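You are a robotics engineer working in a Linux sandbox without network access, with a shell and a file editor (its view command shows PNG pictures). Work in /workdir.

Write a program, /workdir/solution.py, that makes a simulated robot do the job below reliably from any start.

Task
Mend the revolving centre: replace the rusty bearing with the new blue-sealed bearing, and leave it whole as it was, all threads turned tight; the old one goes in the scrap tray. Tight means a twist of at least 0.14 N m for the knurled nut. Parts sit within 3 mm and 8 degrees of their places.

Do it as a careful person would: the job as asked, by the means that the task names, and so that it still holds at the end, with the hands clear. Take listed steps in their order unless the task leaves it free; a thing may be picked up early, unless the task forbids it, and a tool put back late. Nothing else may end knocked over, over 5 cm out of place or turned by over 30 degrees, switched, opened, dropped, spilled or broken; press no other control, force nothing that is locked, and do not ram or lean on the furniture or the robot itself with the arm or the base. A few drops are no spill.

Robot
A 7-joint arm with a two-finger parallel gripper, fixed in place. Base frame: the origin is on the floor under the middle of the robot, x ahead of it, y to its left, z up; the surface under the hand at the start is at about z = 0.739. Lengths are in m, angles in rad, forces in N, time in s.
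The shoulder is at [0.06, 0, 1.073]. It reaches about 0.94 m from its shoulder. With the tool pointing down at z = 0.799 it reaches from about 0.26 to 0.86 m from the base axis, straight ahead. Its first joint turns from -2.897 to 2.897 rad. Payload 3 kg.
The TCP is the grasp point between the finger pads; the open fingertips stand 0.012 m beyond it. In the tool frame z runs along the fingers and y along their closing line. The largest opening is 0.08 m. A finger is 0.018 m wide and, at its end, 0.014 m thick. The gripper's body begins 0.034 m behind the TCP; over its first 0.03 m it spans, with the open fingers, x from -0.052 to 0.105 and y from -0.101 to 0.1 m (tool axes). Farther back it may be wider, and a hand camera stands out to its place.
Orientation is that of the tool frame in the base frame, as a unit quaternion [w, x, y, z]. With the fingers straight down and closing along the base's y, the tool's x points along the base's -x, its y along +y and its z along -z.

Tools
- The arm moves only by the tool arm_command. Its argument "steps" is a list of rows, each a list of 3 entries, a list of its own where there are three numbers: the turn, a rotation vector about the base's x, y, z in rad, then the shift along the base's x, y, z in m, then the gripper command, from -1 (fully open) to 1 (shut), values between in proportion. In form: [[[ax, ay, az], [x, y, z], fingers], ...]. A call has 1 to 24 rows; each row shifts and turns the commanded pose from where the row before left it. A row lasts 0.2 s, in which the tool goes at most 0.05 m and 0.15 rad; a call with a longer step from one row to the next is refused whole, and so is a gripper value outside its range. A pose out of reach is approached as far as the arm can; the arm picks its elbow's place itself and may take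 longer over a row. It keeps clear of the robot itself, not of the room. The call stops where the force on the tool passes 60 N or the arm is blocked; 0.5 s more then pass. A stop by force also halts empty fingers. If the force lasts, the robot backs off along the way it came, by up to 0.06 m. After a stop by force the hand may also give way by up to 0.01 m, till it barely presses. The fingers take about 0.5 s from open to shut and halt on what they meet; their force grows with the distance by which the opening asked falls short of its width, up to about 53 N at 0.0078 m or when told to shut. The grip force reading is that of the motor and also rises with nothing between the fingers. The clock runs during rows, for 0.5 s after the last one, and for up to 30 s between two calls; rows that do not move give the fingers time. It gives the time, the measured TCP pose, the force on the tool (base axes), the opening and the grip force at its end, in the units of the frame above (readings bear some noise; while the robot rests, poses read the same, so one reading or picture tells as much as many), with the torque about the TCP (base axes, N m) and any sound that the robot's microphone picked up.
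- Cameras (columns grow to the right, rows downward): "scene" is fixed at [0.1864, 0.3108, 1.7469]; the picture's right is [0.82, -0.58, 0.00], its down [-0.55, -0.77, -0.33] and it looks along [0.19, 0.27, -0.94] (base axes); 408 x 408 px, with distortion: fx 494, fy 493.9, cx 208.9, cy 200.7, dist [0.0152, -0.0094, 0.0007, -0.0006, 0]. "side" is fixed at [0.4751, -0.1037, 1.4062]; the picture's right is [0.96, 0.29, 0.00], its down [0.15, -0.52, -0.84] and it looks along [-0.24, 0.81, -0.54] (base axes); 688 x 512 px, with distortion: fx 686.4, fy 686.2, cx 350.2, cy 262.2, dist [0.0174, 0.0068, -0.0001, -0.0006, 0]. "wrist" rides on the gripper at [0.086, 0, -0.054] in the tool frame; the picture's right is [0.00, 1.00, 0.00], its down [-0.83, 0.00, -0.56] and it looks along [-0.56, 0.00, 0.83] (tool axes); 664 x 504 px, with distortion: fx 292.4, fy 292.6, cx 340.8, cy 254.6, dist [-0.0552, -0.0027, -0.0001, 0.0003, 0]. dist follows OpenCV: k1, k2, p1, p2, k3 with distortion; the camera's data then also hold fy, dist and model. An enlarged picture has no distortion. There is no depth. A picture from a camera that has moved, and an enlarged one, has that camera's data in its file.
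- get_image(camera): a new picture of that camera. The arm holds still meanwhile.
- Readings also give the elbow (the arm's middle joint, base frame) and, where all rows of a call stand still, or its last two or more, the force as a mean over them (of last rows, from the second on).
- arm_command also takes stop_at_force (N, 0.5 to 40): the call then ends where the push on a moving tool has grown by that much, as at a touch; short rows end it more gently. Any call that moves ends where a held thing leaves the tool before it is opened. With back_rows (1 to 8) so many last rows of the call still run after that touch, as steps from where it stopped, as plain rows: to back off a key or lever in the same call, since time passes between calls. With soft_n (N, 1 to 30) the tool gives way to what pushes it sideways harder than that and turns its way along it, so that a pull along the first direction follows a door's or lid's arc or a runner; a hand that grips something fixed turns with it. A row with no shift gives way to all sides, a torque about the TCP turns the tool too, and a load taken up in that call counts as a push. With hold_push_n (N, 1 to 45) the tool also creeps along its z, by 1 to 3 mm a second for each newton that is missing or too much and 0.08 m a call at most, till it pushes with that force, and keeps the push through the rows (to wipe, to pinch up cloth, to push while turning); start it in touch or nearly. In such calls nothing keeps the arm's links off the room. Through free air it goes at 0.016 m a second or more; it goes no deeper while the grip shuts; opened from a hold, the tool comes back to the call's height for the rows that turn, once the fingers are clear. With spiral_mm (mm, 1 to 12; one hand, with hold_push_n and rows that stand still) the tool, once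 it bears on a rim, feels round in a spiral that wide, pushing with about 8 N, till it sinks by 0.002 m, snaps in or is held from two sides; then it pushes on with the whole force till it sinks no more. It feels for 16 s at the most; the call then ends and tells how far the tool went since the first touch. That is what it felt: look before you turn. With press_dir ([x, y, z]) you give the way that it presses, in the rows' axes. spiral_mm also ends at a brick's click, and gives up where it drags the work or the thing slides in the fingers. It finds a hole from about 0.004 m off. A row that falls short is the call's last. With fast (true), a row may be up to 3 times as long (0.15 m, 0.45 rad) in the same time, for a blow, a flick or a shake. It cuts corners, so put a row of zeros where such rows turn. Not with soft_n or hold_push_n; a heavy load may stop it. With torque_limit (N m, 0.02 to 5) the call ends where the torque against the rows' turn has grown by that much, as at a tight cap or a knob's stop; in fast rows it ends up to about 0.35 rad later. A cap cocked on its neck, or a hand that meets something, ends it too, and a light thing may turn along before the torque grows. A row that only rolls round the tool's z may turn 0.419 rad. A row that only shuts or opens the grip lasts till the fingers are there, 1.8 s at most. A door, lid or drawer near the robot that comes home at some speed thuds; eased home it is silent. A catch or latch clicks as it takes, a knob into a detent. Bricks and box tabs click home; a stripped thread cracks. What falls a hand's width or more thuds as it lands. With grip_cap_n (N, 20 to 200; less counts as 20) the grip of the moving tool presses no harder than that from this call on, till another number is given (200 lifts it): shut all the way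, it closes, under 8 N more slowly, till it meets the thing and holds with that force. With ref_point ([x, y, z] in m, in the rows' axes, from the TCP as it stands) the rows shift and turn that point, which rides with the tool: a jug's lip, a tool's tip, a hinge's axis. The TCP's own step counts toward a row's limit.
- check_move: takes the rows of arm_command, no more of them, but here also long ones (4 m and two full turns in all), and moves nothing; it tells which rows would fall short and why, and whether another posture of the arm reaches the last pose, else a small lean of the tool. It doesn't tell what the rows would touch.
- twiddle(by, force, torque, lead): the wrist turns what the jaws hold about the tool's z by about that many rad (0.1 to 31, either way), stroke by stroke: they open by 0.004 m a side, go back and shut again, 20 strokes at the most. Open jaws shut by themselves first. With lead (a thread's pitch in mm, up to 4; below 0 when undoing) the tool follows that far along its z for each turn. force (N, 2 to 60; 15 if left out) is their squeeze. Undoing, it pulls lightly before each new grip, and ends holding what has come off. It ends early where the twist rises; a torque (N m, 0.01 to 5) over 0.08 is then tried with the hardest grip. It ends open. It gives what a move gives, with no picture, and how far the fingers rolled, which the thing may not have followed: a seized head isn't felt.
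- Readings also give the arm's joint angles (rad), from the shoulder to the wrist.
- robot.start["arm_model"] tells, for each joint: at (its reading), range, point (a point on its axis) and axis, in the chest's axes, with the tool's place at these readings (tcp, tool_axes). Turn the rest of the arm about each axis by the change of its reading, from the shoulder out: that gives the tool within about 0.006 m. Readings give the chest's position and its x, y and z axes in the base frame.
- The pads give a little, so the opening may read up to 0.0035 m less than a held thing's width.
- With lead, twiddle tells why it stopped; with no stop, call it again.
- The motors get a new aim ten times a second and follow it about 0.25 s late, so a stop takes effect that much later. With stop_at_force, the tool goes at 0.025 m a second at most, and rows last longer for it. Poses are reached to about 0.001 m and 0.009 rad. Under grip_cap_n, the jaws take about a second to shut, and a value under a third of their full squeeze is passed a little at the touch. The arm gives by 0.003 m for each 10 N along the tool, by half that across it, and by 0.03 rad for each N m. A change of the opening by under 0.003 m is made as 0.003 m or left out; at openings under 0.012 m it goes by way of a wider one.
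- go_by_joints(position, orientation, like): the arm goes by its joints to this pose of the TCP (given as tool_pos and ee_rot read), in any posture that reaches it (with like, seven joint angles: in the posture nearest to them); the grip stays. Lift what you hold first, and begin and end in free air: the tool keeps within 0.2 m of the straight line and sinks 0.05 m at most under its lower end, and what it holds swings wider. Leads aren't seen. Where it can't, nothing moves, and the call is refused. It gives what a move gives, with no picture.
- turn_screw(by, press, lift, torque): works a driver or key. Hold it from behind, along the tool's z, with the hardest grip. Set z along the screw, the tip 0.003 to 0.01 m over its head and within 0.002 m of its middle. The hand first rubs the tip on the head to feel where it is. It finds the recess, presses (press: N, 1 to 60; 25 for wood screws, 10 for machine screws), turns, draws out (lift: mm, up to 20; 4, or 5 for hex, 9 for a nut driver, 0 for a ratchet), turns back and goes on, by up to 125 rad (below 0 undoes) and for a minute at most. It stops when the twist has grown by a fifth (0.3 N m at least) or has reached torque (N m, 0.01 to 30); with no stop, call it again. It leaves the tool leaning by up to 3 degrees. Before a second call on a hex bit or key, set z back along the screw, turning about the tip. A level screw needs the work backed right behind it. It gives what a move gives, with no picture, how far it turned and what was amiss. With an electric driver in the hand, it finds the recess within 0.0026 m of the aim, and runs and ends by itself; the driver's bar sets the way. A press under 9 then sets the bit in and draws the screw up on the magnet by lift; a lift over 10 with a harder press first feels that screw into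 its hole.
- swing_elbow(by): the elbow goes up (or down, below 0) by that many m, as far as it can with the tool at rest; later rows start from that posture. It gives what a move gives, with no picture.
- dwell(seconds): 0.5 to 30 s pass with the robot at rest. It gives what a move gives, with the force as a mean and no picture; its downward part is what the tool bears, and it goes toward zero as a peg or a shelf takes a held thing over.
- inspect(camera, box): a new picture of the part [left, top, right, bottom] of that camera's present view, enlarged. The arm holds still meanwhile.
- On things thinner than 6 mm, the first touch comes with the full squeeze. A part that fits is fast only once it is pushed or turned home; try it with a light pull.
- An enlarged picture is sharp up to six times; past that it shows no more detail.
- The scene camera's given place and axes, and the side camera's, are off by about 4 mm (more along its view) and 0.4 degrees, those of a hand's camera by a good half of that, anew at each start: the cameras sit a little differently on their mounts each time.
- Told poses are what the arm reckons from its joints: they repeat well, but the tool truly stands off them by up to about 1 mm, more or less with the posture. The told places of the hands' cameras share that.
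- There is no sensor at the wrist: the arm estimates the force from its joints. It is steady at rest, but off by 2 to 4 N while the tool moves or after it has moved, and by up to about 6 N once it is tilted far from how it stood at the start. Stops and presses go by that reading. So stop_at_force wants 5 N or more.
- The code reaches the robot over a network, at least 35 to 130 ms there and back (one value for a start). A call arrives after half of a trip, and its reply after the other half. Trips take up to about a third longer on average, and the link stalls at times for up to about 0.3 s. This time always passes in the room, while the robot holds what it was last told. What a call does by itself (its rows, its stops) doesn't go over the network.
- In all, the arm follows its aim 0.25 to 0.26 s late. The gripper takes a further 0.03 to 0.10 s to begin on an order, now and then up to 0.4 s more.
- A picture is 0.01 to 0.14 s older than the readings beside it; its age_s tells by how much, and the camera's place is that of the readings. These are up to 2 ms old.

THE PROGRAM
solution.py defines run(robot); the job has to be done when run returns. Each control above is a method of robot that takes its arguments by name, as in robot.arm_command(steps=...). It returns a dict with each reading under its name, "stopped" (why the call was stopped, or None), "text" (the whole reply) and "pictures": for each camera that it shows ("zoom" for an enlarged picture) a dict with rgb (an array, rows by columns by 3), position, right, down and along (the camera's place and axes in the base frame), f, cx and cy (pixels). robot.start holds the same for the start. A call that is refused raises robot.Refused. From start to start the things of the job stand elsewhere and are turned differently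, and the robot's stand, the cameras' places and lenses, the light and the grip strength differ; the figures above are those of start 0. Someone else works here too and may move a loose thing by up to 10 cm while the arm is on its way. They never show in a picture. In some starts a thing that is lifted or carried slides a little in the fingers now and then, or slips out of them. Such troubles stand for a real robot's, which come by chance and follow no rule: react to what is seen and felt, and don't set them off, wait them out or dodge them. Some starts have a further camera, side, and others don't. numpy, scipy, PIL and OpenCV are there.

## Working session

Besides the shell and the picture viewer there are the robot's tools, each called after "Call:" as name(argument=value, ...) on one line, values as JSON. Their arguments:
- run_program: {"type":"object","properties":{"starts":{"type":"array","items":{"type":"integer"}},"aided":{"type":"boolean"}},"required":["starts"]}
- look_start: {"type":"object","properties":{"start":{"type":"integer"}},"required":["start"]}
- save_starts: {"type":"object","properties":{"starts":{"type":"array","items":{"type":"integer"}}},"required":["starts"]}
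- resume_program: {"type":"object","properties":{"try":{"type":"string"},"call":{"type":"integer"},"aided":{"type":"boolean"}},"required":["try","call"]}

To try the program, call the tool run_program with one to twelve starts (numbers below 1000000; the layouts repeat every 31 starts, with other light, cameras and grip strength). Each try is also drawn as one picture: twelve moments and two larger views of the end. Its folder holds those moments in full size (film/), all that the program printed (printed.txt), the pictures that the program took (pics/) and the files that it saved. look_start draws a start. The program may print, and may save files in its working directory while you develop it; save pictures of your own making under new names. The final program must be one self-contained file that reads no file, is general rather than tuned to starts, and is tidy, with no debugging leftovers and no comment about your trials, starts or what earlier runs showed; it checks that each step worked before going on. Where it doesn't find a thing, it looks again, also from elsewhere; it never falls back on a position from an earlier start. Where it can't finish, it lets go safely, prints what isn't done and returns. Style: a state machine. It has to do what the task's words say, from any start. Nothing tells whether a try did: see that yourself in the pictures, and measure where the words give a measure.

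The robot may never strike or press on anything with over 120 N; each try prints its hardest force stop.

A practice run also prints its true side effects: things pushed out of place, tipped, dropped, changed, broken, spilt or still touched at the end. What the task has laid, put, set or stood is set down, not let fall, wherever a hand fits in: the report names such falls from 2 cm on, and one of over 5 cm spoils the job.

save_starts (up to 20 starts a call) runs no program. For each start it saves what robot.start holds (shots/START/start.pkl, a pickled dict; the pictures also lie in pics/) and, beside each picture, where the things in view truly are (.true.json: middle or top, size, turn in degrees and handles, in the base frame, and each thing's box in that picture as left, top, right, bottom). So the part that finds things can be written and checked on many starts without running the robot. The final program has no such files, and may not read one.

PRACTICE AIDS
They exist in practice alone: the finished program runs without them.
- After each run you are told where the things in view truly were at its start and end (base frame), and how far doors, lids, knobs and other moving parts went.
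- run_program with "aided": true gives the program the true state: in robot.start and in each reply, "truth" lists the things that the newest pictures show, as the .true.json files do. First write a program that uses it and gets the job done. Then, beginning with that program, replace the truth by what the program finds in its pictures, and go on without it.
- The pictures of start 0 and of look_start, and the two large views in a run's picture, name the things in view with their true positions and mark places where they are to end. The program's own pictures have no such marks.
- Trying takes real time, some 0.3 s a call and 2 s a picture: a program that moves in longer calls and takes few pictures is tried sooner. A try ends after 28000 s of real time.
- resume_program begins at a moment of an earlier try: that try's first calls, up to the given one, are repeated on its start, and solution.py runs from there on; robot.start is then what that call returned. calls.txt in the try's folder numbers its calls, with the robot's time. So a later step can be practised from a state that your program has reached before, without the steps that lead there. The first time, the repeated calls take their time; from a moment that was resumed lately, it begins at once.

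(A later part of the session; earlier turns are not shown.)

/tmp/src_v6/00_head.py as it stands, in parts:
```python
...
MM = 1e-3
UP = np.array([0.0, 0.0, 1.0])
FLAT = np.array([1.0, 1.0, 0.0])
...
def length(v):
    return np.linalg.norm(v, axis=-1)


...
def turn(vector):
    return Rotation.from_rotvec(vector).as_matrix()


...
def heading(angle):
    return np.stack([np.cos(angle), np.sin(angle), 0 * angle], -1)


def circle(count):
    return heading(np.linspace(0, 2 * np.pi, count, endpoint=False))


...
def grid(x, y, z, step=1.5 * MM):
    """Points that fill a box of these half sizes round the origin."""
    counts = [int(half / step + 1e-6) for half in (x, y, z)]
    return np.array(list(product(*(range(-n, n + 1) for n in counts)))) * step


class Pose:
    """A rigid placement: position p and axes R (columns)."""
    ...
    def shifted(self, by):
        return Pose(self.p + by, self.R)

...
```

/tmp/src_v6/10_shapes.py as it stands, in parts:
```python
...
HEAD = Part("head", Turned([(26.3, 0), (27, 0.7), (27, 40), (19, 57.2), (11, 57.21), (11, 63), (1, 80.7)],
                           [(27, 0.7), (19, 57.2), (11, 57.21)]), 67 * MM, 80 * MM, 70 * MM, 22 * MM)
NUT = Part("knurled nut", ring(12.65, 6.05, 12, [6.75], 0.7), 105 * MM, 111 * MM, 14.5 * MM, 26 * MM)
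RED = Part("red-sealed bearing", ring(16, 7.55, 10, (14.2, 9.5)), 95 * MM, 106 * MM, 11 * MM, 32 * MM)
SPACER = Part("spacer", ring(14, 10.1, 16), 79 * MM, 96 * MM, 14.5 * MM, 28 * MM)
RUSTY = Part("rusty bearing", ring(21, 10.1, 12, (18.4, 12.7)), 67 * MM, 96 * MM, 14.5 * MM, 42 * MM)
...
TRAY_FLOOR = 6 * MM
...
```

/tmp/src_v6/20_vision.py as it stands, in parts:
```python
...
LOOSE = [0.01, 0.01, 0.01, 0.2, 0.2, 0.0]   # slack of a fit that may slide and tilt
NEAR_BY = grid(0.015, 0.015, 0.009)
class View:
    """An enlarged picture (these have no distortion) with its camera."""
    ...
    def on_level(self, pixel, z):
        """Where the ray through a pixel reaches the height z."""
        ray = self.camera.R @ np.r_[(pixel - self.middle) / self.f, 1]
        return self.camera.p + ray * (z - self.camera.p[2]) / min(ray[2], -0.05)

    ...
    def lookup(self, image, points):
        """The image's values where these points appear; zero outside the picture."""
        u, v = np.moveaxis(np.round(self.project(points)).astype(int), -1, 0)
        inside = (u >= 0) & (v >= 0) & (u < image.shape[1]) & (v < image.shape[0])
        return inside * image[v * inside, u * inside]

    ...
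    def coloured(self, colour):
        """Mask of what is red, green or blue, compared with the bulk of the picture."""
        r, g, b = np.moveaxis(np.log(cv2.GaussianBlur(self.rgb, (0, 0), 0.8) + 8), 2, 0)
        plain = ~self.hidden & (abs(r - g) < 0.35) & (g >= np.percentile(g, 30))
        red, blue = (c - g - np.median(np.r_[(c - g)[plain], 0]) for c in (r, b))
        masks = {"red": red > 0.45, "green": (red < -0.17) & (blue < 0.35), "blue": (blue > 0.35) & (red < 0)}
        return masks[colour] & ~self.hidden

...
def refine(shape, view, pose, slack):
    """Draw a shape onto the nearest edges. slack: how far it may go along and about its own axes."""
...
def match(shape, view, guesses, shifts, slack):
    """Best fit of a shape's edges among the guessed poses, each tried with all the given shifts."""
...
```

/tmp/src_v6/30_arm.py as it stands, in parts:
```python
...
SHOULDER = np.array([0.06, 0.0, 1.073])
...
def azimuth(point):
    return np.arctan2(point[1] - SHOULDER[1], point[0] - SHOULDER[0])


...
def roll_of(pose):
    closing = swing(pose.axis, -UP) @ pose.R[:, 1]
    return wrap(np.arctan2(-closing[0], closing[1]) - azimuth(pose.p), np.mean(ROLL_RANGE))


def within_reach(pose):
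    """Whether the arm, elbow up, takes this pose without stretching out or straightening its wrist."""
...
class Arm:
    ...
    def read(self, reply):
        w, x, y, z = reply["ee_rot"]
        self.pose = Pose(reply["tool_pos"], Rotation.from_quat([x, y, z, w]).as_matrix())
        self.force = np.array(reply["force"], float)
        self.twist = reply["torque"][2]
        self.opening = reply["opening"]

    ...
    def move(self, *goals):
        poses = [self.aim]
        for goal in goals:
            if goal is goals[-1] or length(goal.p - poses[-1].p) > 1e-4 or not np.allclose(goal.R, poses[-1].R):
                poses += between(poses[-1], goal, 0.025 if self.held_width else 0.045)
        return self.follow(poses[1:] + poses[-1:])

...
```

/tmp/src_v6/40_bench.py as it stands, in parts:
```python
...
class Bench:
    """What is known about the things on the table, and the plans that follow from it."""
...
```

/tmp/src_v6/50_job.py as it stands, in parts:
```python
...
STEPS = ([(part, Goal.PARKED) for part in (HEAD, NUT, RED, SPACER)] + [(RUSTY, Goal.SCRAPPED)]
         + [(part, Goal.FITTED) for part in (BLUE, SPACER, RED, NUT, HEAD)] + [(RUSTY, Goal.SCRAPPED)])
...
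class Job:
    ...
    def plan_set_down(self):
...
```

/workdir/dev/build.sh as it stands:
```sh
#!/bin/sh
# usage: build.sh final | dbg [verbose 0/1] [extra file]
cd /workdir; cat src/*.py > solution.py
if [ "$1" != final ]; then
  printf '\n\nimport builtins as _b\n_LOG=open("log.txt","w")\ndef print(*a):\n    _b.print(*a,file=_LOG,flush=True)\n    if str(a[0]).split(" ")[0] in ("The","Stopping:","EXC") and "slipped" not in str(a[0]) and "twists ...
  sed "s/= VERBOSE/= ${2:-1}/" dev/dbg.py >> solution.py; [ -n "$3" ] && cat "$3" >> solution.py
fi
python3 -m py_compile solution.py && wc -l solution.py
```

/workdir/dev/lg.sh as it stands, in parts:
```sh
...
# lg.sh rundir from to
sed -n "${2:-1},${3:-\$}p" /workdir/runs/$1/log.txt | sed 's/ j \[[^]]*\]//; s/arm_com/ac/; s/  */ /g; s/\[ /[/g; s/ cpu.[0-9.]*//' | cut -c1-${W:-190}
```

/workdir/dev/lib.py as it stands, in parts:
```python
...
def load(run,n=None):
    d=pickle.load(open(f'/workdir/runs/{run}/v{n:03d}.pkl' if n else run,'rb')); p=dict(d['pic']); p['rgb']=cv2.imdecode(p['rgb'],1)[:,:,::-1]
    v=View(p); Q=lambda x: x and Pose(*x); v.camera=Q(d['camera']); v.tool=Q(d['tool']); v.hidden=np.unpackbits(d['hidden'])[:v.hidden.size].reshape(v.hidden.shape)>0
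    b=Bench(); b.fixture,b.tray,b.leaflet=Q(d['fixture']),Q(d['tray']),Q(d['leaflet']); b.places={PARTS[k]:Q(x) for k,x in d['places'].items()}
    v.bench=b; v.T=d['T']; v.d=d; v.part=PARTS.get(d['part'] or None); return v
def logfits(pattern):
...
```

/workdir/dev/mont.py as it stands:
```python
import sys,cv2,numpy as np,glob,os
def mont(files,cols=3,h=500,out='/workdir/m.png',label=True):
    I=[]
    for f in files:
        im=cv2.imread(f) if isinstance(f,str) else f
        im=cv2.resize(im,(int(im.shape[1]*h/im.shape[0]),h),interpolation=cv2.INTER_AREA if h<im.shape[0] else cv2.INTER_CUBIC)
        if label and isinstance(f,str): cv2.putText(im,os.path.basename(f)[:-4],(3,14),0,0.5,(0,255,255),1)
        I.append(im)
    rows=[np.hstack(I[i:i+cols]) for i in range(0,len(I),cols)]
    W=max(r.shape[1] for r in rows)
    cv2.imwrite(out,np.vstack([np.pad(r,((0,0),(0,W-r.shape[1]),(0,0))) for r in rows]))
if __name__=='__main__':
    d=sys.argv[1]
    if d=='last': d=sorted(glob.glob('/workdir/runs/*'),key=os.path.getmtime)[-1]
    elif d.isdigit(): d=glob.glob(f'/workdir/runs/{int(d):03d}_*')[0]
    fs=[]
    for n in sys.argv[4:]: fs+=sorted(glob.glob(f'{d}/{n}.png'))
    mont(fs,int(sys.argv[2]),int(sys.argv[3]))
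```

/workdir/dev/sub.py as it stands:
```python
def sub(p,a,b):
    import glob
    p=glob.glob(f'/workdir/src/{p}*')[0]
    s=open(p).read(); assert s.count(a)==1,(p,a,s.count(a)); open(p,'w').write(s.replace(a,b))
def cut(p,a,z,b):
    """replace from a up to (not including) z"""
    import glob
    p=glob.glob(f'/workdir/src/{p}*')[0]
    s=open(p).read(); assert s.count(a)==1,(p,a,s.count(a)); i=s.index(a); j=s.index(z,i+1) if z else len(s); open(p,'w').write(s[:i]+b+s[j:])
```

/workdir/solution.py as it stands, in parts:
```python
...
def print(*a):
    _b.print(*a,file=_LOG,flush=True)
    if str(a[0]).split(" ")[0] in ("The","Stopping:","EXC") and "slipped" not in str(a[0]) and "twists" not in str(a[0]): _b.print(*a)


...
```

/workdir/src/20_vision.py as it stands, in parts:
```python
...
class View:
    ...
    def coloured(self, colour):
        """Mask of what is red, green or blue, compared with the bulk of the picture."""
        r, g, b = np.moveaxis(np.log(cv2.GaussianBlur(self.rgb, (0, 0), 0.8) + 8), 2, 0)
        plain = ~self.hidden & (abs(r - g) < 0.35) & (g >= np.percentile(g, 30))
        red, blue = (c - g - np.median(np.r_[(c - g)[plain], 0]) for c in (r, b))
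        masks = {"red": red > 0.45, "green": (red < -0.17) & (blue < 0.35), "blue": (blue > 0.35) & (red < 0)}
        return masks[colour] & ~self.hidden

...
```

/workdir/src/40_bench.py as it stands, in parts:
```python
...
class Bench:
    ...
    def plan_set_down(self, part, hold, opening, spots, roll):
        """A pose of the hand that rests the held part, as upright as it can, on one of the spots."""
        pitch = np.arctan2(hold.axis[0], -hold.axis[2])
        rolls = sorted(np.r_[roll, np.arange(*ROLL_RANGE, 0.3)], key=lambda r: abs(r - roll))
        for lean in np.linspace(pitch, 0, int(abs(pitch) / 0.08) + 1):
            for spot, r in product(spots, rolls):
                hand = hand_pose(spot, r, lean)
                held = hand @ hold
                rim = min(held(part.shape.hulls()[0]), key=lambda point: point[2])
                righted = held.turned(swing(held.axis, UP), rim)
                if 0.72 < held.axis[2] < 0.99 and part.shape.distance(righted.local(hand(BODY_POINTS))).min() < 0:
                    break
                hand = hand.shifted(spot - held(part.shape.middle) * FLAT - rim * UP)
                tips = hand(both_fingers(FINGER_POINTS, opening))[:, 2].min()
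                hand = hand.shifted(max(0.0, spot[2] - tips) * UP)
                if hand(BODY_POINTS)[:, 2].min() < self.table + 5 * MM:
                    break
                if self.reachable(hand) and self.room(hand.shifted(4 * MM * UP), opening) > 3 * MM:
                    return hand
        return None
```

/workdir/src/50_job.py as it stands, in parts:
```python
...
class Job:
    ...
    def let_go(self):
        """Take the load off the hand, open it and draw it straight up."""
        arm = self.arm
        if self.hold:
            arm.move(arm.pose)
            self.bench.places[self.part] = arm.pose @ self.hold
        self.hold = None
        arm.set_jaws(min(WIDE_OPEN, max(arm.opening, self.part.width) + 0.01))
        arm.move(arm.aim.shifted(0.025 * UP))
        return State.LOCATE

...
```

View /workdir/runs/042_start1060/film.png

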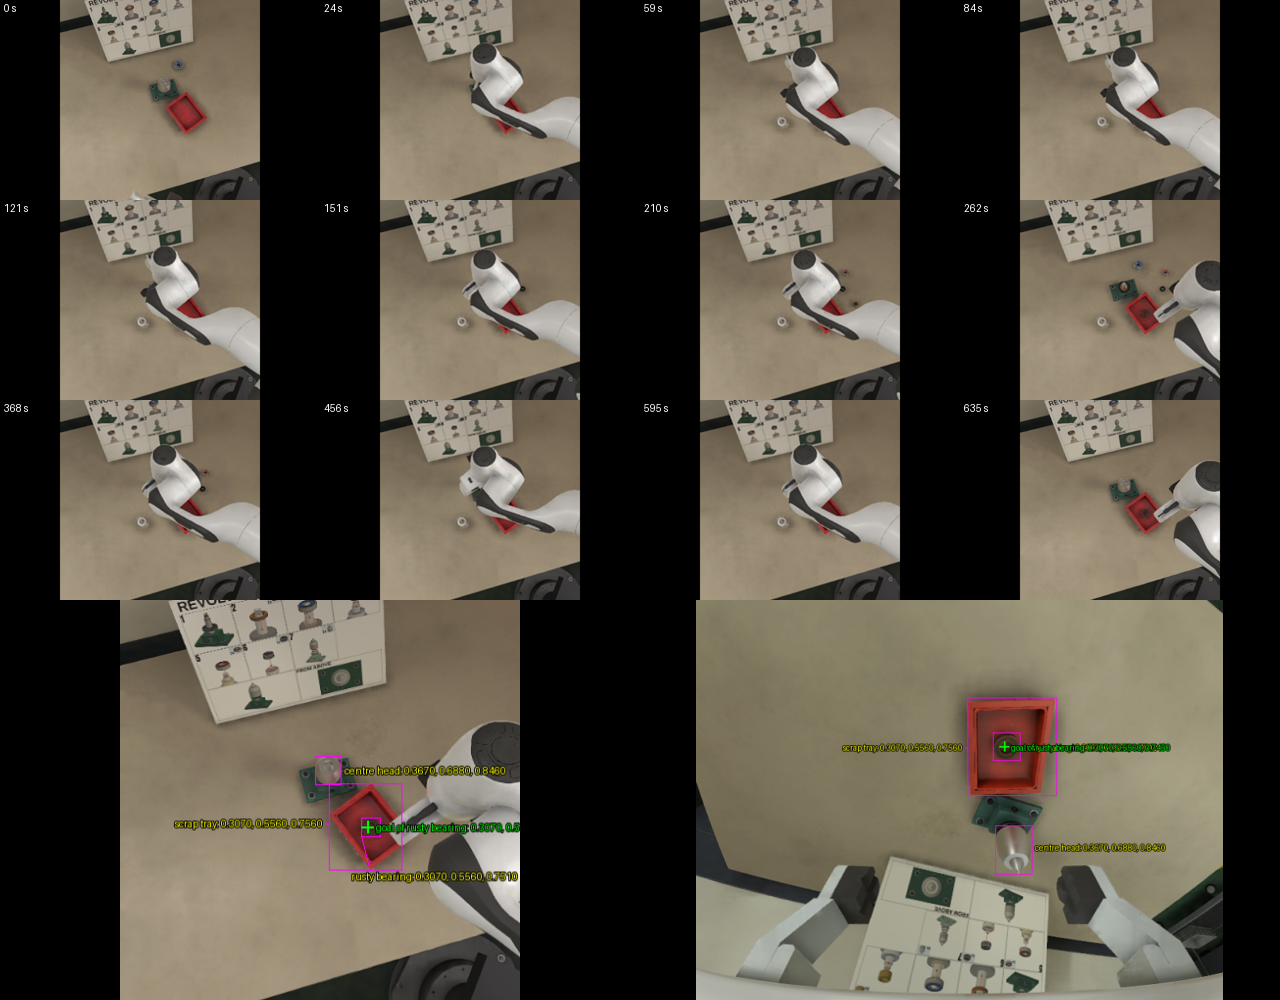

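```bash
cd /workdir && sed -n 156,168p runs/042_start1060/calls.txt; for s in 1060 1053; do l=$(grep -n "^SET_DOWN.*rusty" runs/043_start$s/log.txt | head -1 | cut -d: -f1); sed -n "$l,$((l+24))p" runs/043_start$s/log.txt | sed 's/  */ /g' | cut -c1-260; echo; done; python3 dev/mont.py runs/042_start1060 3 420 pics/190_zoom pics/191_zoom pics/200_zoom
```

```text
156 241.4 s arm_command
157 243.6 s arm_command
158 243.8 s inspect
159 244.4 s inspect
160 248.2 s arm_command
161 249.2 s arm_command
162 250.2 s arm_command
163 251.3 s arm_command
164 252.3 s arm_command
165 255.1 s arm_command
166 256.2 s go_by_joints
167 256.4 s inspect
168 257.1 s inspect
SET_DOWN t=254 c=169 cpu=12 rusty bearing SCRAPPED true [ -0.8 0.2 124.1] tilt 0 @254
 . 170 arm_com 9 t256.3 [ -57.7 -135.2 99.7] lag [-0.5 -0.4 0.3] F [-0.1 0.3 -1.2] Tz 0.04 o41.3 g30 j [ 1.1 0.5 0.1 2. -0.1 0.6 0.7] 
 . 171 arm_com 8 t258.6 [ -58.2 -135.3 61.1] lag [ 0. -0.3 -0.2] F [-0.2 0.4 -1. ] Tz -0.03 o41.3 g31 j [ 1.1 0.6 0.1 2. -0.1 0.6 0.7] 
 col v25 find_tray 0.93 (array([309.2, 554.1, 739.9]), 62) ([0.309, 0.554, 0.756], -118.0)
 col v25 find_tray 0.93 (array([309. , 554. , 739.9]), 62) ([0.309, 0.554, 0.756], -118.0)
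 fit v26 measure_hold 0.82 mid [ -57.7 -135.4 51.5] tilt 0.0 tool [-0.4 0. 15.6] true [ -57.8 -135.8 50.1] tilt 0 @259 cpu 0.3
 . 174 arm_com 14 t262.9 [ -58.5 -135.2 20.9] lag [ 0.3 -0.4 -1.2] F [ 0.2 -1.1 1.8] Tz 0.11 o41.3 g31 j [ 1.1 0.7 0.1 2. -0.1 0.5 0.8] 
LET_GO t=263 c=174 cpu=13 rusty bearing SCRAPPED true [ -57.8 -135.8 11.1] tilt 0 @263
 . 175 arm_com 2 t264.0 [ -58.4 -135.2 20.9] lag [-0.1 0. 0. ] F [ 1. 0. -0.8] Tz 0.12 o41.3 g31 j [ 1.1 0.7 0.1 2. -0.1 0.5 0.8] 
 . 176 arm_com 1 t265.0 [ -58.5 -135.2 20.9] lag [0. 0. 0.] F [ 0.8 0.2 -0.9] Tz 0.12 o52.3 g0 j [ 1.1 0.7 0.1 2. -0.1 0.5 0.8] 
 . 177 arm_com 2 t266.1 [ -58.3 -135. 46.5] lag [-0.2 -0.2 -0.6] F [ 0.3 0. -0.6] Tz 0.04 o52.3 g0 j [ 1.1 0.6 0.1 2. -0.1 0.5 0.7] 
LOCATE t=266 c=177 cpu=13 rusty bearing SCRAPPED true [ -57.8 -135.8 11.1] tilt 0 @266
 . 178 arm_com 8 t268.4 [ -58.1 -135.1 87.6] lag [ 0.1 0.1 -0.2] F [ 0.1 0.5 -2.1] Tz -0.03 o80.0 g0 j [ 0.9 0.5 0.2 2. -0.2 0.6 0.1] 
 fit v27 fits_near_by 0.87 mid [ -57.8 -135.2 11.6] tilt 0.3 tool [-0.1 0.3 82.3] true [ -57.8 -135.8 11.1] tilt 0 @268 cpu 0.3
 col v28 find_tray 0.94 (array([309.2, 554. , 739.9]), 61) ([0.309, 0.554, 0.756], -118.0)
 col v28 find_tray 0.94 (array([309.2, 554. , 739.9]), 62) ([0.309, 0.554, 0.756], -118.0)
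LOCATE t=268 c=180 cpu=14 blue-sealed bearing FITTED true [140.2 -9.8 5.1] tilt 0 @268
 . 181 arm_com 8 t271.6 [123.2 -33.3 100.2] lag [ 0.2 0.1 -0.2] F [ 1.1 -0.4 -1.5] Tz -0.07 o80.0 g0 j [ 0.9 1.1 0.2 1. -0.2 1.1 0.1] 
 . 182 arm_com 11 t274.5 [123.1 -33.3 46.4] lag [0.3 0.1 0.2] F [ 0. 0.6 -0.7] Tz 0.11 o80.0 g0 j [ 0.9 1.2 0.1 0.9 -0.2 1. 0.1] 
 fit v29 fits_near_by 0.88 mid [140. -9.8 6. ] tilt 0.3 tool [-28.9 -1.4 46.6] true [140.2 -9.8 5.1] tilt 0 @274 cpu 0.4
GRIP t=274 c=183 cpu=14 blue-sealed bearing FITTED true [140.2 -9.8 5.1] tilt 0 @274
 . 184 arm_com 21 t280.1 [138. -10.6 37. ] lag [ 0.4 0.4 -0.3] F [ 0.1 -0.1 -0.7] Tz 0.02 o58.1 g0 j [ 0.8 1.3 0.4 0.9 -0.6 0.9 -2.1] 
 . 185 arm_com 1 t280.9 [138.9 -10.1 36.6] lag [-0.3 0.2 -0.2] F [ 0. 1. -1.2] Tz 0.00 o58.1 g0 j [ 0.8 1.3 0.4 0.9 -0.6 0.9 -2.1] 
 . 186 arm_com 1 t281.8 [139.1 -10.1 36.9] lag [-1.1 -0.2 -0.2] F [ 0.6 0.1 -1. ] Tz 0.02 o58.1 g0 j [ 0.8 1.3 0.4 0.9 -0.6 0.9 -2.1] 
 . 187 arm_com 1 t282.6 [138.1 -10.7 36.8] lag [-0.3 0.4 -0.3] F [ 1.1 0.6 -0.6] Tz 0.05 o58.1 g0 j [ 0.8 1.3 0.4 0.9 -0.6 0.9 -2.1] 

SET_DOWN t=206 c=148 cpu=11 rusty bearing SCRAPPED true [ 0.8 0.4 124.5] tilt 0 @206
 . 149 arm_com 10 t208.6 [138.5 -61. 101.2] lag [ 0.3 0. -1.2] F [1. 0.9 2. ] Tz 0.10 o40.5 g65 j [ 0.9 1.1 0.1 0.9 -0.1 1.1 0. ] 
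 . 150 arm_com 8 t210.8 [138.5 -60.8 61.4] lag [ 0.3 -0.2 -1.2] F [-0.6 0.8 1.3] Tz -0.12 o40.5 g64 j [ 0.9 1.2 0.1 0.9 -0.1 1.1 0. ] 
 col v25 find_tray 0.86 (array([521. , 649.6, 734.5]), 140) ([0.52, 0.649, 0.752], -40.0)
 col v25 find_tray 0.86 (array([521.1, 650.1, 734.5]), 140) ([0.52, 0.649, 0.752], -40.0)
 fit v26 measure_hold 0.80 mid [138.6 -61.1 49.1] tilt 0.0 tool [-0.1 0. 17.8] true [138.8 -60.6 49.5] tilt 0 @211 cpu 0.4
 . 153 arm_com 13 t214.7 [138.7 -60.6 23.7] lag [ 0.1 -0.4 -2. ] F [-0.5 0.3 3.8] Tz 0.25 o40.5 g65 j [ 0.9 1.3 0.1 0.8 -0.1 1.1 0. ] 
LET_GO t=215 c=153 cpu=12 rusty bearing SCRAPPED true [138.8 -60.6 12.5] tilt 0 @215
 . 154 arm_com 2 t215.7 [138.6 -60.7 23.7] lag [0.1 0.1 0. ] F [-1. -0.2 2.5] Tz 0.26 o40.5 g64 j [ 0.9 1.3 0.1 0.8 -0.1 1.1 0. ] 
 . 155 arm_com 1 t216.6 [138.6 -60.7 23.7] lag [0.1 0.1 0. ] F [-0.9 0. 2.1] Tz 0.24 o52.5 g0 j [ 0.9 1.3 0.1 0.8 -0.1 1.1 0. ] 
 . 156 arm_com 2 t217.6 [139. -60.3 49.6] lag [-0.3 -0.3 -0.9] F [-1. 1.7 2. ] Tz -0.02 o52.5 g0 j [ 0.9 1.2 0.1 0.8 -0.1 1.1 0. ] 
LOCATE t=218 c=156 cpu=12 rusty bearing SCRAPPED true [138.8 -60.6 12.5] tilt 0 @218
 . 157 arm_com 3 t218.7 [139. -60.7 88.3] lag [-0.3 0.1 -0.4] F [-0.3 -0.7 2.1] Tz 0.12 o80.0 g0 j [ 0.9 1.1 0.1 0.9 -0.1 1.1 0. ] 
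 fit v27 fits_near_by 0.84 mid [139.1 -60.7 11.6] tilt 0.0 tool [-0.2 0.1 82.4] true [138.8 -60.6 12.5] tilt 0 @219 cpu 0.4
 col v28 find_tray 0.91 (array([520.6, 649.1, 734.5]), 140) ([0.52, 0.649, 0.752], -40.0)
 col v28 find_tray 0.91 (array([520.5, 649.2, 734.5]), 140) ([0.52, 0.649, 0.752], -40.0)
LOCATE t=219 c=159 cpu=13 blue-sealed bearing FITTED true [ 22.8 -112.6 6.5] tilt 0 @219
 . 160 arm_com 6 t221.4 [ 22.8 -112.7 99.9] lag [ 0.5 -0.1 0.1] F [1.4 2.3 1.9] Tz 0.02 o80.0 g0 j [ 1. 0.7 0.1 1.7 -0.1 0.8 0. ] 
 . 161 arm_com 11 t224.1 [ 23.2 -112.4 47.1] lag [ 0.1 -0.4 -0.3] F [0.2 2.1 2.3] Tz 0.16 o80.0 g0 j [ 1. 0.8 0.1 1.6 -0.1 0.7 0. ] 
 fit v29 fits_near_by 0.03 mid [ 32.1 -94.1 13.8] tilt 15.9 tool [-20.2 0.4 38.8] true [ -59.2 -100.6 6.5] tilt 0 @224 cpu 0.4
SEARCH t=224 c=162 cpu=14 blue-sealed bearing FITTED true [ -59.2 -100.6 6.5] tilt 0 @224
 . 163 arm_com 10 t227.2 [ -45.5 -226.1 324.1] lag [ 0.1 -0.2 -0.6] F [-0.2 0.4 2.8] Tz -0.06 o80.0 g0 j [ 0.9 0. 0.1 2.1 -0. 1.1 0. ] 
 . 164 go_by_j 0 t228.1 [ -45.4 -226. 324.1] lag [ 0. -0.3 -0.6] F [-0.1 0.4 2.9] Tz -0.06 o80.0 g0 j [ 0.9 0. 0.1 2.1 -0. 1.1 0. ] 
 col v30 find_tray 0.82 (array([523.3, 652.3, 734.5]), 140) ([0.52, 0.649, 0.752], -40.0)
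 col v30 find_tray 0.82 (array([524.1, 653.2, 734.5]), 140) ([0.52, 0.649, 0.752], -40.0)
```

View /workdir/m.png

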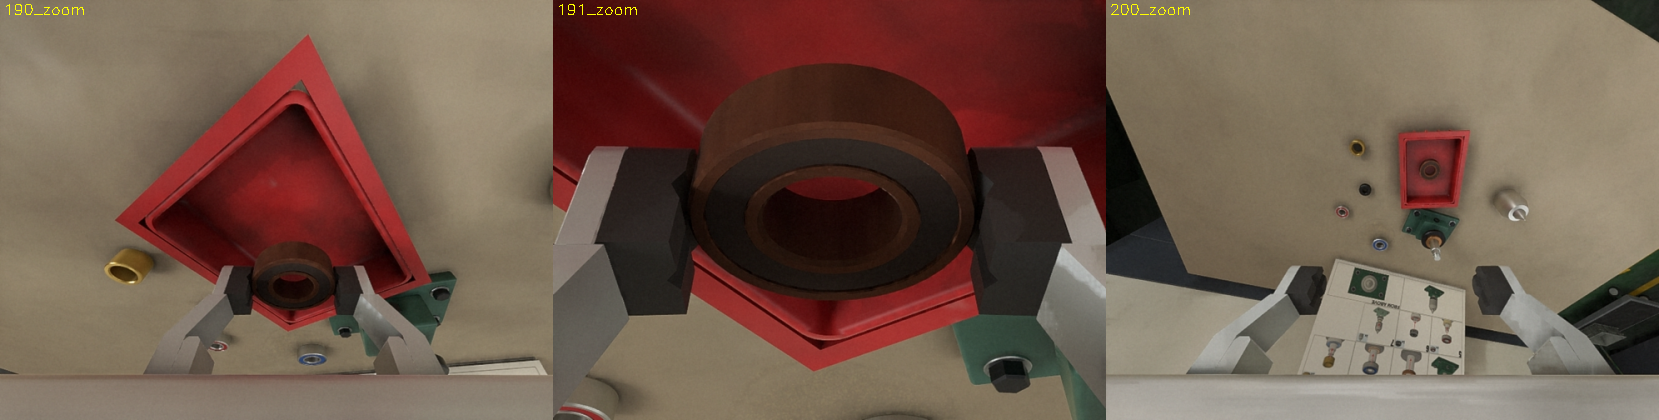

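```bash
cd /workdir && printf 'def run(robot):\n    print(robot.start["text"])\n' > solution.py; python3 dev/mont.py runs/041_start1050 5 330 pics/112_zoom pics/115_zoom pics/117_zoom pics/120_zoom pics/122_zoom pics/127_zoom pics/128_zoom pics/131_zoom pics/132_zoom pics/159_zoom pics/163_zoom pics/165_zoom pics/621_zoom pics/624_zoom pics/627_zoom
```

```text
(no output)
```

Call:
resume_program(try="042_start1060", call=164, aided=true)

```text
start 1060: the program ran to its end; ended at 252 s after 0 calls; force stops 1, the hardest at 60 N; side effects: none; picture: runs/044_start1060/film.png
truly, at the start (base frame, m): blue-sealed bearing middle [0.507, 0.679, 0.745], turned 47.0 degrees; centre head middle [0.367, 0.689, 0.846], turned -49.0 degrees; scrap top [0.309, 0.554, 0.745], turned -118.0 degrees
truly, at the end (base frame, m): thrust washer middle [0.367, 0.689, 0.803], turned -48.0 degrees; blue-sealed bearing middle [0.507, 0.679, 0.745], turned 47.0 degrees; bearing spacer middle [0.407, 0.449, 0.747], turned -63.0 degrees; red-sealed bearing middle [0.527, 0.549, 0.744], turned -65.0 degrees; centre head middle [0.188, 0.709, 0.779], turned -35.0 degrees; knurled nut middle [0.448, 0.529, 0.745], turned 61.0 degrees; rusty bearing middle [0.307, 0.556, 0.75], turned -89.0 degrees; scrap top [0.307, 0.556, 0.745], turned -118.0 degrees; scrap tray middle [0.307, 0.556, 0.756], turned -118.0 degrees; centre leaflet middle [0.586, 0.888, 0.871], turned -50.0 degrees
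t: 252.3
tool_pos: [0.3086, 0.5538, 0.786]
ee_rot: [0.001, -0.237, 0.972, -0.003]
force: [0.0, 0.8, -1.0]
torque: [0.0, -0.11, 0.17]
opening: 0.08
grasp_force: 0.0
joint angles: [1.052, 0.63, 0.094, 1.976, -0.115, 0.546, 0.749]
elbow: [0.1781, 0.223, 1.28]
joints allow a turn about the tool's z of: [1.92, -4.887]
chest position: [0.0001, -0.0, 1.073]
chest axes: [[1.0, 0.0, 0.0], [0.0, 1.0, 0.0001], [0.0, -0.0001, 1.0]]
stops so far: 1, the hardest at 60 N
stopped in row 2: the force on the tool passed its limit at 60 N (the readings are from after the stop); the commanded pose is now the measured one
```

View /workdir/m.png

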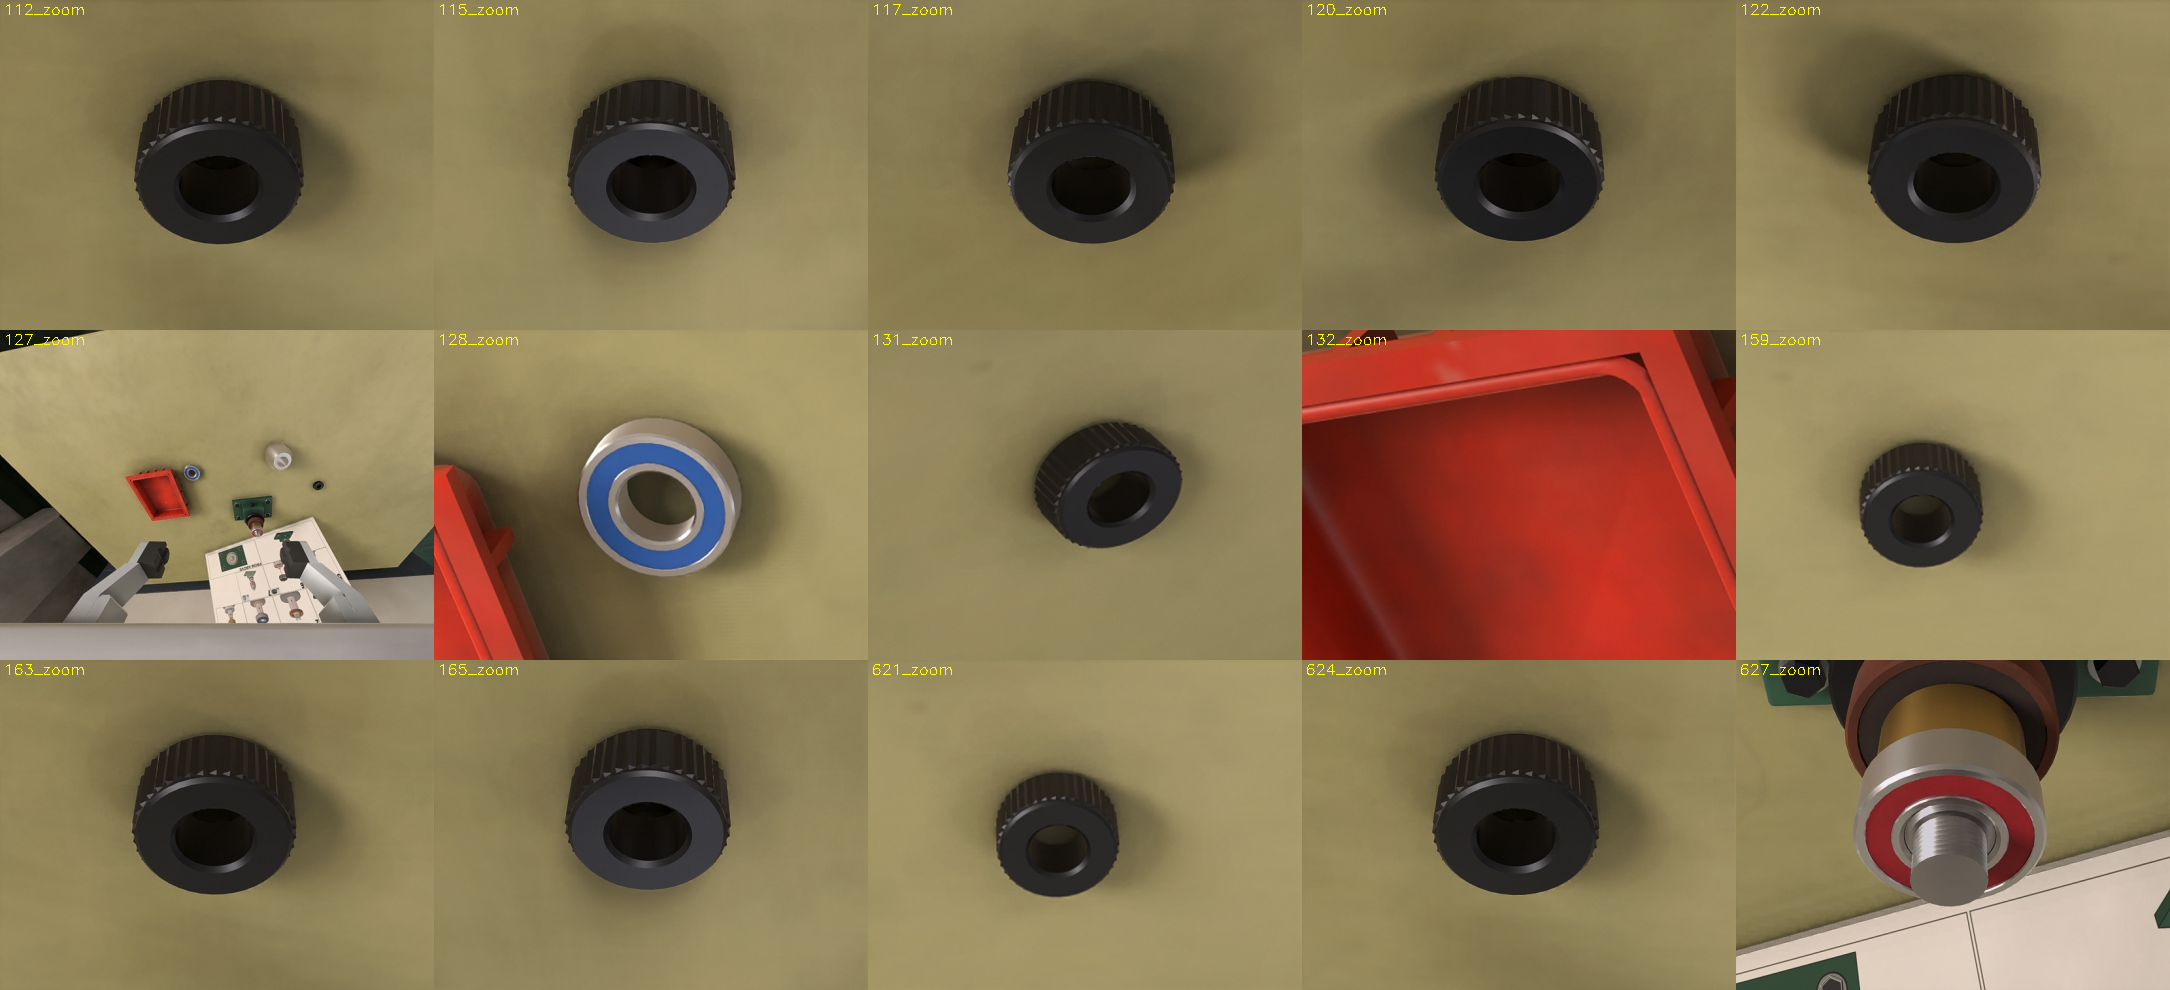

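```bash
cd /workdir && cat >> dev/lib.py <<'E'
def pic(run,n):
    f=f'/workdir/runs/{run}/pics/{n:03d}_zoom'; d=json.load(open(f+'.json')); d['rgb']=cv2.imread(f+'.png')[:,:,::-1]; return View(d)
E
cat > /tmp/a.py <<'E'
exec(open('/workdir/dev/lib.py').read())
for n in (112,115,117,120,122,131,159,163,165,621,624):
    v=pic('041_start1050',n); c=v.on_level(np.array(v.hidden.shape[::-1])/2,0.750)
    f=match(NUT.shape,v,[Pose(c-6*MM*UP)],NEAR_BY,LOOSE); sh=NUT.shape
    P=f.pose(0.75*sh.radius*circle(24)+sh.height*UP)
    print(n,'%.2f'%f.score,f.pose.p*1e3,'blue share %.2f'%v.lookup(v.coloured('blue'),P).mean(),[np.median(v.lookup(v.rgb[...,k],P)) for k in range(3)],np.median(v.rgb.reshape(-1,3),0))
E
python3 /tmp/a.py
```

```text
112 0.76 [403.86 626.75 745.25] blue share 0.29 [np.float32(36.0), np.float32(34.0), np.float32(32.5)] [133. 121.  80.]
115 0.79 [402.29 629.81 745.65] blue share 1.00 [np.float32(58.0), np.float32(58.0), np.float32(62.0)] [143. 130.  89.]
117 0.75 [402.06 623.33 745.25] blue share 0.58 [np.float32(38.0), np.float32(36.5), np.float32(35.0)] [130. 118.  77.]
120 0.77 [398.37 630.33 745.2 ] blue share 1.00 [np.float32(29.0), np.float32(28.0), np.float32(29.0)] [124. 113.  74.]
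122 0.75 [396.41 627.91 745.33] blue share 1.00 [np.float32(37.0), np.float32(35.0), np.float32(35.0)] [134. 120.  79.]
131 0.72 [403.04 623.74 747.65] blue share 0.79 [np.float32(42.0), np.float32(41.0), np.float32(42.0)] [145. 134.  93.]
159 0.74 [402.24 624.68 748.24] blue share 0.00 [np.float32(44.0), np.float32(43.0), np.float32(41.0)] [167. 153. 106.]
163 0.75 [403.67 626.86 745.2 ] blue share 0.25 [np.float32(38.0), np.float32(36.0), np.float32(34.0)] [139. 127.  83.]
165 0.78 [402.35 629.67 745.6 ] blue share 1.00 [np.float32(55.5), np.float32(55.0), np.float32(59.0)] [139. 128.  87.]
621 0.73 [402.6  625.11 747.65] blue share 0.00 [np.float32(42.0), np.float32(40.0), np.float32(39.0)] [161. 148. 102.]
624 0.78 [402.62 625.02 747.19] blue share 0.17 [np.float32(38.0), np.float32(36.0), np.float32(35.0)] [140. 128.  84.]
```

```bash
cd /workdir && ls runs | sed 's/_.*//' | uniq -c | tr '\n' ' '; ls runs/*/log.txt | wc -l; nproc; cat > /tmp/b.py <<'E'
exec(open('/workdir/dev/lib.py').read())
from multiprocessing import Pool
cv2.setNumThreads(1)
def one(f):
    try: v=load(f['run'],f['n'])
    except Exception: return None
    b=v.bench
    if b.fixture is None: return None
    mid=b.fixture.p+f['mid']*MM
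    best=None
    for part in (HEAD,NUT,RED,SPACER,RUSTY):
        ft=refine(part.shape,v,Pose(mid-part.shape.middle),LOOSE)
        if best is None or ft.score>best[1].score: best=(part,ft)
    part,ft=best
    if ft.score<0.6: return None
    name=part.name
    if part is RUSTY:
        name=None
        for k in ('rusty bearing','blue-sealed bearing'):
            if k in v.T and length(np.array(v.T[k]['centre'])-mid)<0.012: name=k
        if name is None and not v.T and f['fn']!='fits_lying' and v.part is not None and v.part.name in ('rusty bearing','blue-sealed bearing'): name=v.part.name
        if name is None and not v.T and f['n']<12: name='blue-sealed bearing'
        if name is None: return None
    sh=part.shape; pose=ft.pose
    r,g,bl=np.moveaxis(np.log(cv2.GaussianBlur(v.rgb,(0,0),0.8)+8),2,0)
    plain=~v.hidden&(abs(r-g)<0.35)&(g>=np.percentile(g,30))
    mr,mb=(np.median(np.r_[(c-g)[plain],0]) for c in (r,bl))
    P=pose(0.75*sh.radius*circle(24)+sh.height*UP); vis=v.lookup(~v.hidden,P)
    return dict(name=name,run=f['run'],n=f['n'],cam=v.d['cam'],fn=f['fn'],mr=mr,mb=mb,vis=vis,r=v.lookup(r-g,P),b=v.lookup(bl-g,P))
if __name__=='__main__':
    F={}
    for r in sorted(glob.glob('/workdir/runs/0[234]*/log.txt')):
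        for f in logfits(r.split('/')[-2]):
            if f['score']>0.6 and f['tilt']<4 and f['fn'] not in ('calibrate','find_fixture','measure_hold'): F[f['run'],f['n']]=f
    print(len(F))
    with Pool(os.cpu_count()) as p: R=[x for x in p.map(one,list(F.values()),20) if x]
    pickle.dump(R,open('/tmp/blue.pkl','wb')); print(len(R))
E
OMP_NUM_THREADS=1 OPENBLAS_NUM_THREADS=1 timeout 560 python3 /tmp/b.py
```

```text
      1 003       1 004       1 005       1 006       1 007       1 008       1 009      12 029      12 030      12 031      12 032      12 033      12 034      12 035       6 036       4 037      12 038      12 039      12 040      12 041      12 042       3 043       1 044 109
2
3131
2878
```

```bash
cd /workdir && cat > /tmp/c.py <<'E'
import pickle,numpy as np
np.set_printoptions(precision=2,suppress=True,linewidth=170)
R=pickle.load(open('/tmp/blue.pkl','rb'))
F={'old':lambda x:np.where(x['r']-x['mr']<0,x['b']-x['mb'],0),'b-r':lambda x:x['b']-x['r'],'b-r rel':lambda x:x['b']-x['r']-x['mb']+x['mr'],'min(b,-r)':lambda x:np.minimum(x['b'],-x['r']),'-r rel':lambda x:np.where(x['b']-x['mb']>.35,x['mr']-x['r'],0)}
for k,f in F.items():
    print(k)
    for name in sorted({x['name'] for x in R}):
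        X=[x for x in R if x['name']==name]; s=np.array([np.sort(f(x)*x['vis'])[-5] for x in X])
        o=np.argsort(s if 'blue' in name else -s)[:2]
        print('  %-20s'%name,len(s),np.percentile(s,[0,1,5,50,95,99,100]),[(X[i]['run'],X[i]['n'],X[i]['cam']) for i in o])
E
python3 /tmp/c.py
```

```text
old
  blue-sealed bearing  360 [0.61 0.64 0.67 0.78 0.9  0.93 0.94] [('029_start15', 7, 'wrist'), ('034_start1019', 4, 'wrist')]
  head                 630 [0.   0.   0.   0.08 0.19 0.24 0.27] [('033_start1008', 49, 'wrist'), ('043_start1050', 52, 'wrist')]
  knurled nut          747 [0.   0.   0.07 0.17 0.3  0.37 0.38] [('032_start54', 50, 'wrist'), ('032_start54', 52, 'wrist')]
  red-sealed bearing   473 [0.   0.   0.   0.   0.08 0.18 0.29] [('033_start1008', 39, 'wrist'), ('030_start3', 28, 'wrist')]
  rusty bearing        298 [0.   0.   0.   0.   0.02 0.03 0.07] [('031_start10', 49, 'wrist'), ('031_start10', 69, 'wrist')]
  spacer               370 [0.   0.   0.   0.   0.2  0.27 0.32] [('033_start1008', 18, 'wrist'), ('032_start54', 32, 'wrist')]
b-r
  blue-sealed bearing  360 [0.71 0.79 0.82 1.02 1.17 1.25 1.29] [('030_start6', 880, 'wrist'), ('033_start1006', 4, 'wrist')]
  head                 630 [-0.36 -0.31 -0.29 -0.17 -0.03  0.03  0.25] [('031_start10', 14, 'wrist'), ('031_start10', 12, 'wrist')]
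  knurled nut          747 [-1.21 -0.2  -0.17 -0.06  0.06  0.11  0.17] [('030_start1', 57, 'wrist'), ('030_start1', 34, 'wrist')]
  red-sealed bearing   473 [-1.72 -1.58 -1.47 -1.11 -0.14 -0.08  0.02] [('031_start10', 76, 'wrist'), ('031_start10', 22, 'wrist')]
  rusty bearing        298 [-0.48 -0.46 -0.41 -0.34 -0.2  -0.18 -0.17] [('031_start10', 49, 'wrist'), ('031_start12', 34, 'wrist')]
  spacer               370 [-0.95 -0.93 -0.87 -0.67 -0.06 -0.01  0.04] [('030_start1', 52, 'wrist'), ('030_start1', 36, 'wrist')]
b-r rel
  blue-sealed bearing  360 [0.99 1.13 1.2  1.33 1.5  1.55 1.57] [('029_start15', 7, 'wrist'), ('033_start1006', 4, 'wrist')]
  head                 630 [-0.    0.    0.04  0.14  0.24  0.28  0.46] [('031_start10', 14, 'wrist'), ('032_start58', 17, 'wrist')]
  knurled nut          747 [-0.99  0.07  0.14  0.24  0.37  0.4   0.43] [('030_start30', 60, 'wrist'), ('032_start40', 64, 'wrist')]
  red-sealed bearing   473 [-1.38 -1.27 -1.1  -0.77  0.18  0.24  0.3 ] [('033_start1008', 14, 'wrist'), ('033_start1008', 39, 'wrist')]
  rusty bearing        298 [-0.12 -0.1  -0.06  0.02  0.04  0.07  0.19] [('043_start1050', 24, 'wrist'), ('030_start6', 136, 'wrist')]
  spacer               370 [-0.62 -0.58 -0.51 -0.35  0.26  0.33  0.34] [('032_start54', 32, 'wrist'), ('033_start1008', 18, 'wrist')]
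min(b,-r)
  blue-sealed bearing  360 [0.21 0.26 0.28 0.46 0.55 0.59 0.6 ] [('030_start6', 880, 'wrist'), ('029_start16', 4, 'wrist')]
  head                 630 [-0.25 -0.23 -0.2  -0.12 -0.03 -0.01  0.03] [('031_start10', 12, 'wrist'), ('030_start8', 9, 'wrist')]
  knurled nut          747 [-1.09 -0.15 -0.12 -0.05  0.02  0.03  0.06] [('031_start12', 78, 'wrist'), ('030_start1', 57, 'wrist')]
  red-sealed bearing   473 [-1.34 -1.26 -1.24 -1.   -0.1  -0.07  0.01] [('031_start10', 76, 'wrist'), ('031_start10', 22, 'wrist')]
  rusty bearing        298 [-0.29 -0.29 -0.28 -0.21 -0.15 -0.13 -0.12] [('039_start1033', 27, 'wrist'), ('036_start1033', 51, 'wrist')]
  spacer               370 [-0.74 -0.7  -0.64 -0.49 -0.06 -0.02  0.01] [('031_start10', 26, 'wrist'), ('030_start1', 36, 'wrist')]
-r rel
  blue-sealed bearing  360 [0.37 0.41 0.44 0.57 0.7  0.74 0.78] [('030_start6', 880, 'wrist'), ('029_start15', 7, 'wrist')]
  head                 630 [0. 0. 0. 0. 0. 0. 0.] [('029_start0', 6, 'wrist'), ('029_start0', 16, 'wrist')]
  knurled nut          747 [0.   0.   0.   0.   0.   0.02 0.05] [('032_start54', 112, 'wrist'), ('032_start54', 28, 'wrist')]
  red-sealed bearing   473 [-1.2  -1.12 -1.05  0.    0.    0.    0.  ] [('033_start1005', 39, 'wrist'), ('033_start1009', 22, 'wrist')]
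  rusty bearing        298 [0. 0. 0. 0. 0. 0. 0.] [('029_start0', 33, 'wrist'), ('029_start0', 57, 'wrist')]
  spacer               370 [0. 0. 0. 0. 0. 0. 0.] [('029_start0', 25, 'wrist'), ('029_start0', 28, 'wrist')]
```

```bash
cd /workdir && python3 - <<'E'
import sys; sys.path.insert(0,'dev')
from sub import *
sub('20','"blue": (blue > 0.35) & (red < 0)}','"blue": blue - red > 0.75}')
sub('50','''        """Take the load off the hand, open it and draw it straight up."""''','''        """Take the load off the hand, open it and draw it straight up, to where it has room to open wide."""''')
sub('50',"        arm.move(arm.aim.shifted(0.025 * UP))\n","        arm.move(arm.aim.shifted(0.044 * UP))\n")
sub('40',"""        for lean in np.linspace(pitch, 0, int(abs(pitch) / 0.08) + 1):
""","""        reaching = sorted(np.linspace(-0.52, 0.52, 14), key=abs)
        for lean in (*np.linspace(pitch, 0, int(abs(pitch) / 0.08) + 1), *reaching):
""")
E
cat > /tmp/a.py <<'E'
exec(open('/workdir/dev/lib.py').read())
v=load('043_start1053',24); b=v.bench; b.leaflet=None
hold=Pose(RUSTY.grip*UP,turn([0,np.pi,0]))
for reach in (0.40,0.79,0.80,0.82,0.84,0.86,0.88,0.90):
    row=[]
    for yaw in (0,0.5,1.0,1.57,2.1,2.6):
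        b.tray=Pose((SHOULDER+reach*heading(0.5))*FLAT+b.table*UP,turn((0.5+yaw)*UP))
        spots = b.tray(np.array(sorted(grid(0.024, 0.012, 0, 0.012), key=length)) + TRAY_FLOOR * UP)
        t=time.time(); h=b.plan_set_down(RUSTY,hold,0.0535,spots,0.0); t=time.time()-t
        row.append('none %.0fs'%t if h is None else 'lean %.2f roll %.1f %.0fs'%(h.tilt,roll_of(h),t))
    print(reach,' | '.join(row))
E
python3 /tmp/a.py
```

```text
0.4 lean 0.04 roll -0.7 0s | lean 0.04 roll 2.6 0s | lean 0.04 roll 2.6 0s | lean 0.04 roll 2.9 0s | lean 0.04 roll 2.9 0s | lean 0.04 roll 0.2 0s
0.79 lean 0.00 roll -0.7 0s | lean 0.00 roll -0.1 0s | lean 0.00 roll -0.0 0s | lean 0.00 roll -0.0 0s | lean 0.00 roll 0.2 0s | lean 0.00 roll 0.8 0s
0.8 lean 0.00 roll -0.7 0s | lean 0.00 roll -1.6 0s | lean 0.00 roll -0.1 0s | lean 0.00 roll -0.0 0s | lean 0.00 roll -0.0 0s | lean 0.00 roll 0.5 0s
0.82 lean 0.20 roll 2.3 1s | lean 0.12 roll -0.4 0s | lean 0.12 roll -0.1 0s | lean 0.12 roll 0.0 0s | lean 0.12 roll 0.2 0s | lean 0.12 roll 0.2 0s
0.84 lean 0.36 roll 0.8 2s | lean 0.28 roll -0.4 1s | lean 0.28 roll -0.0 1s | lean 0.28 roll -0.0 1s | lean 0.28 roll -0.0 1s | lean 0.28 roll 0.2 1s
0.86 none 4s | none 4s | lean 0.36 roll 2.9 2s | lean 0.36 roll 0.0 2s | lean 0.36 roll 0.2 2s | lean 0.52 roll 0.5 3s
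0.88 none 4s | none 3s | none 4s | lean 0.52 roll 0.0 3s | lean 0.52 roll 0.2 3s | none 4s
0.9 none 3s | none 3s | none 3s | none 3s | none 3s | none 3s
```

```bash
cd /workdir && cat > dev/far.py <<'E'

STEPS[:] = STEPS[:5]
_psd = Bench.plan_set_down
def _psd2(s, part, *a):
    if part is RUSTY:
        need = 0.1 + 0.08 * (int(s.fixture.p[0] * 1e5) % 5)
        s.reachable = lambda h: within_reach(h) and h.axis @ heading(azimuth(h.p)) > need
        h = _psd(s, part, *a); del s.reachable
        print('The lean', round(need, 2), h and (round(float(h.tilt), 2), round(float(roll_of(h)), 1)))
        return h or _psd(s, part, *a)
    return _psd(s, part, *a)
Bench.plan_set_down = _psd2
E
dev/build.sh dbg 1 dev/far.py
```

```text
1570 solution.py
```

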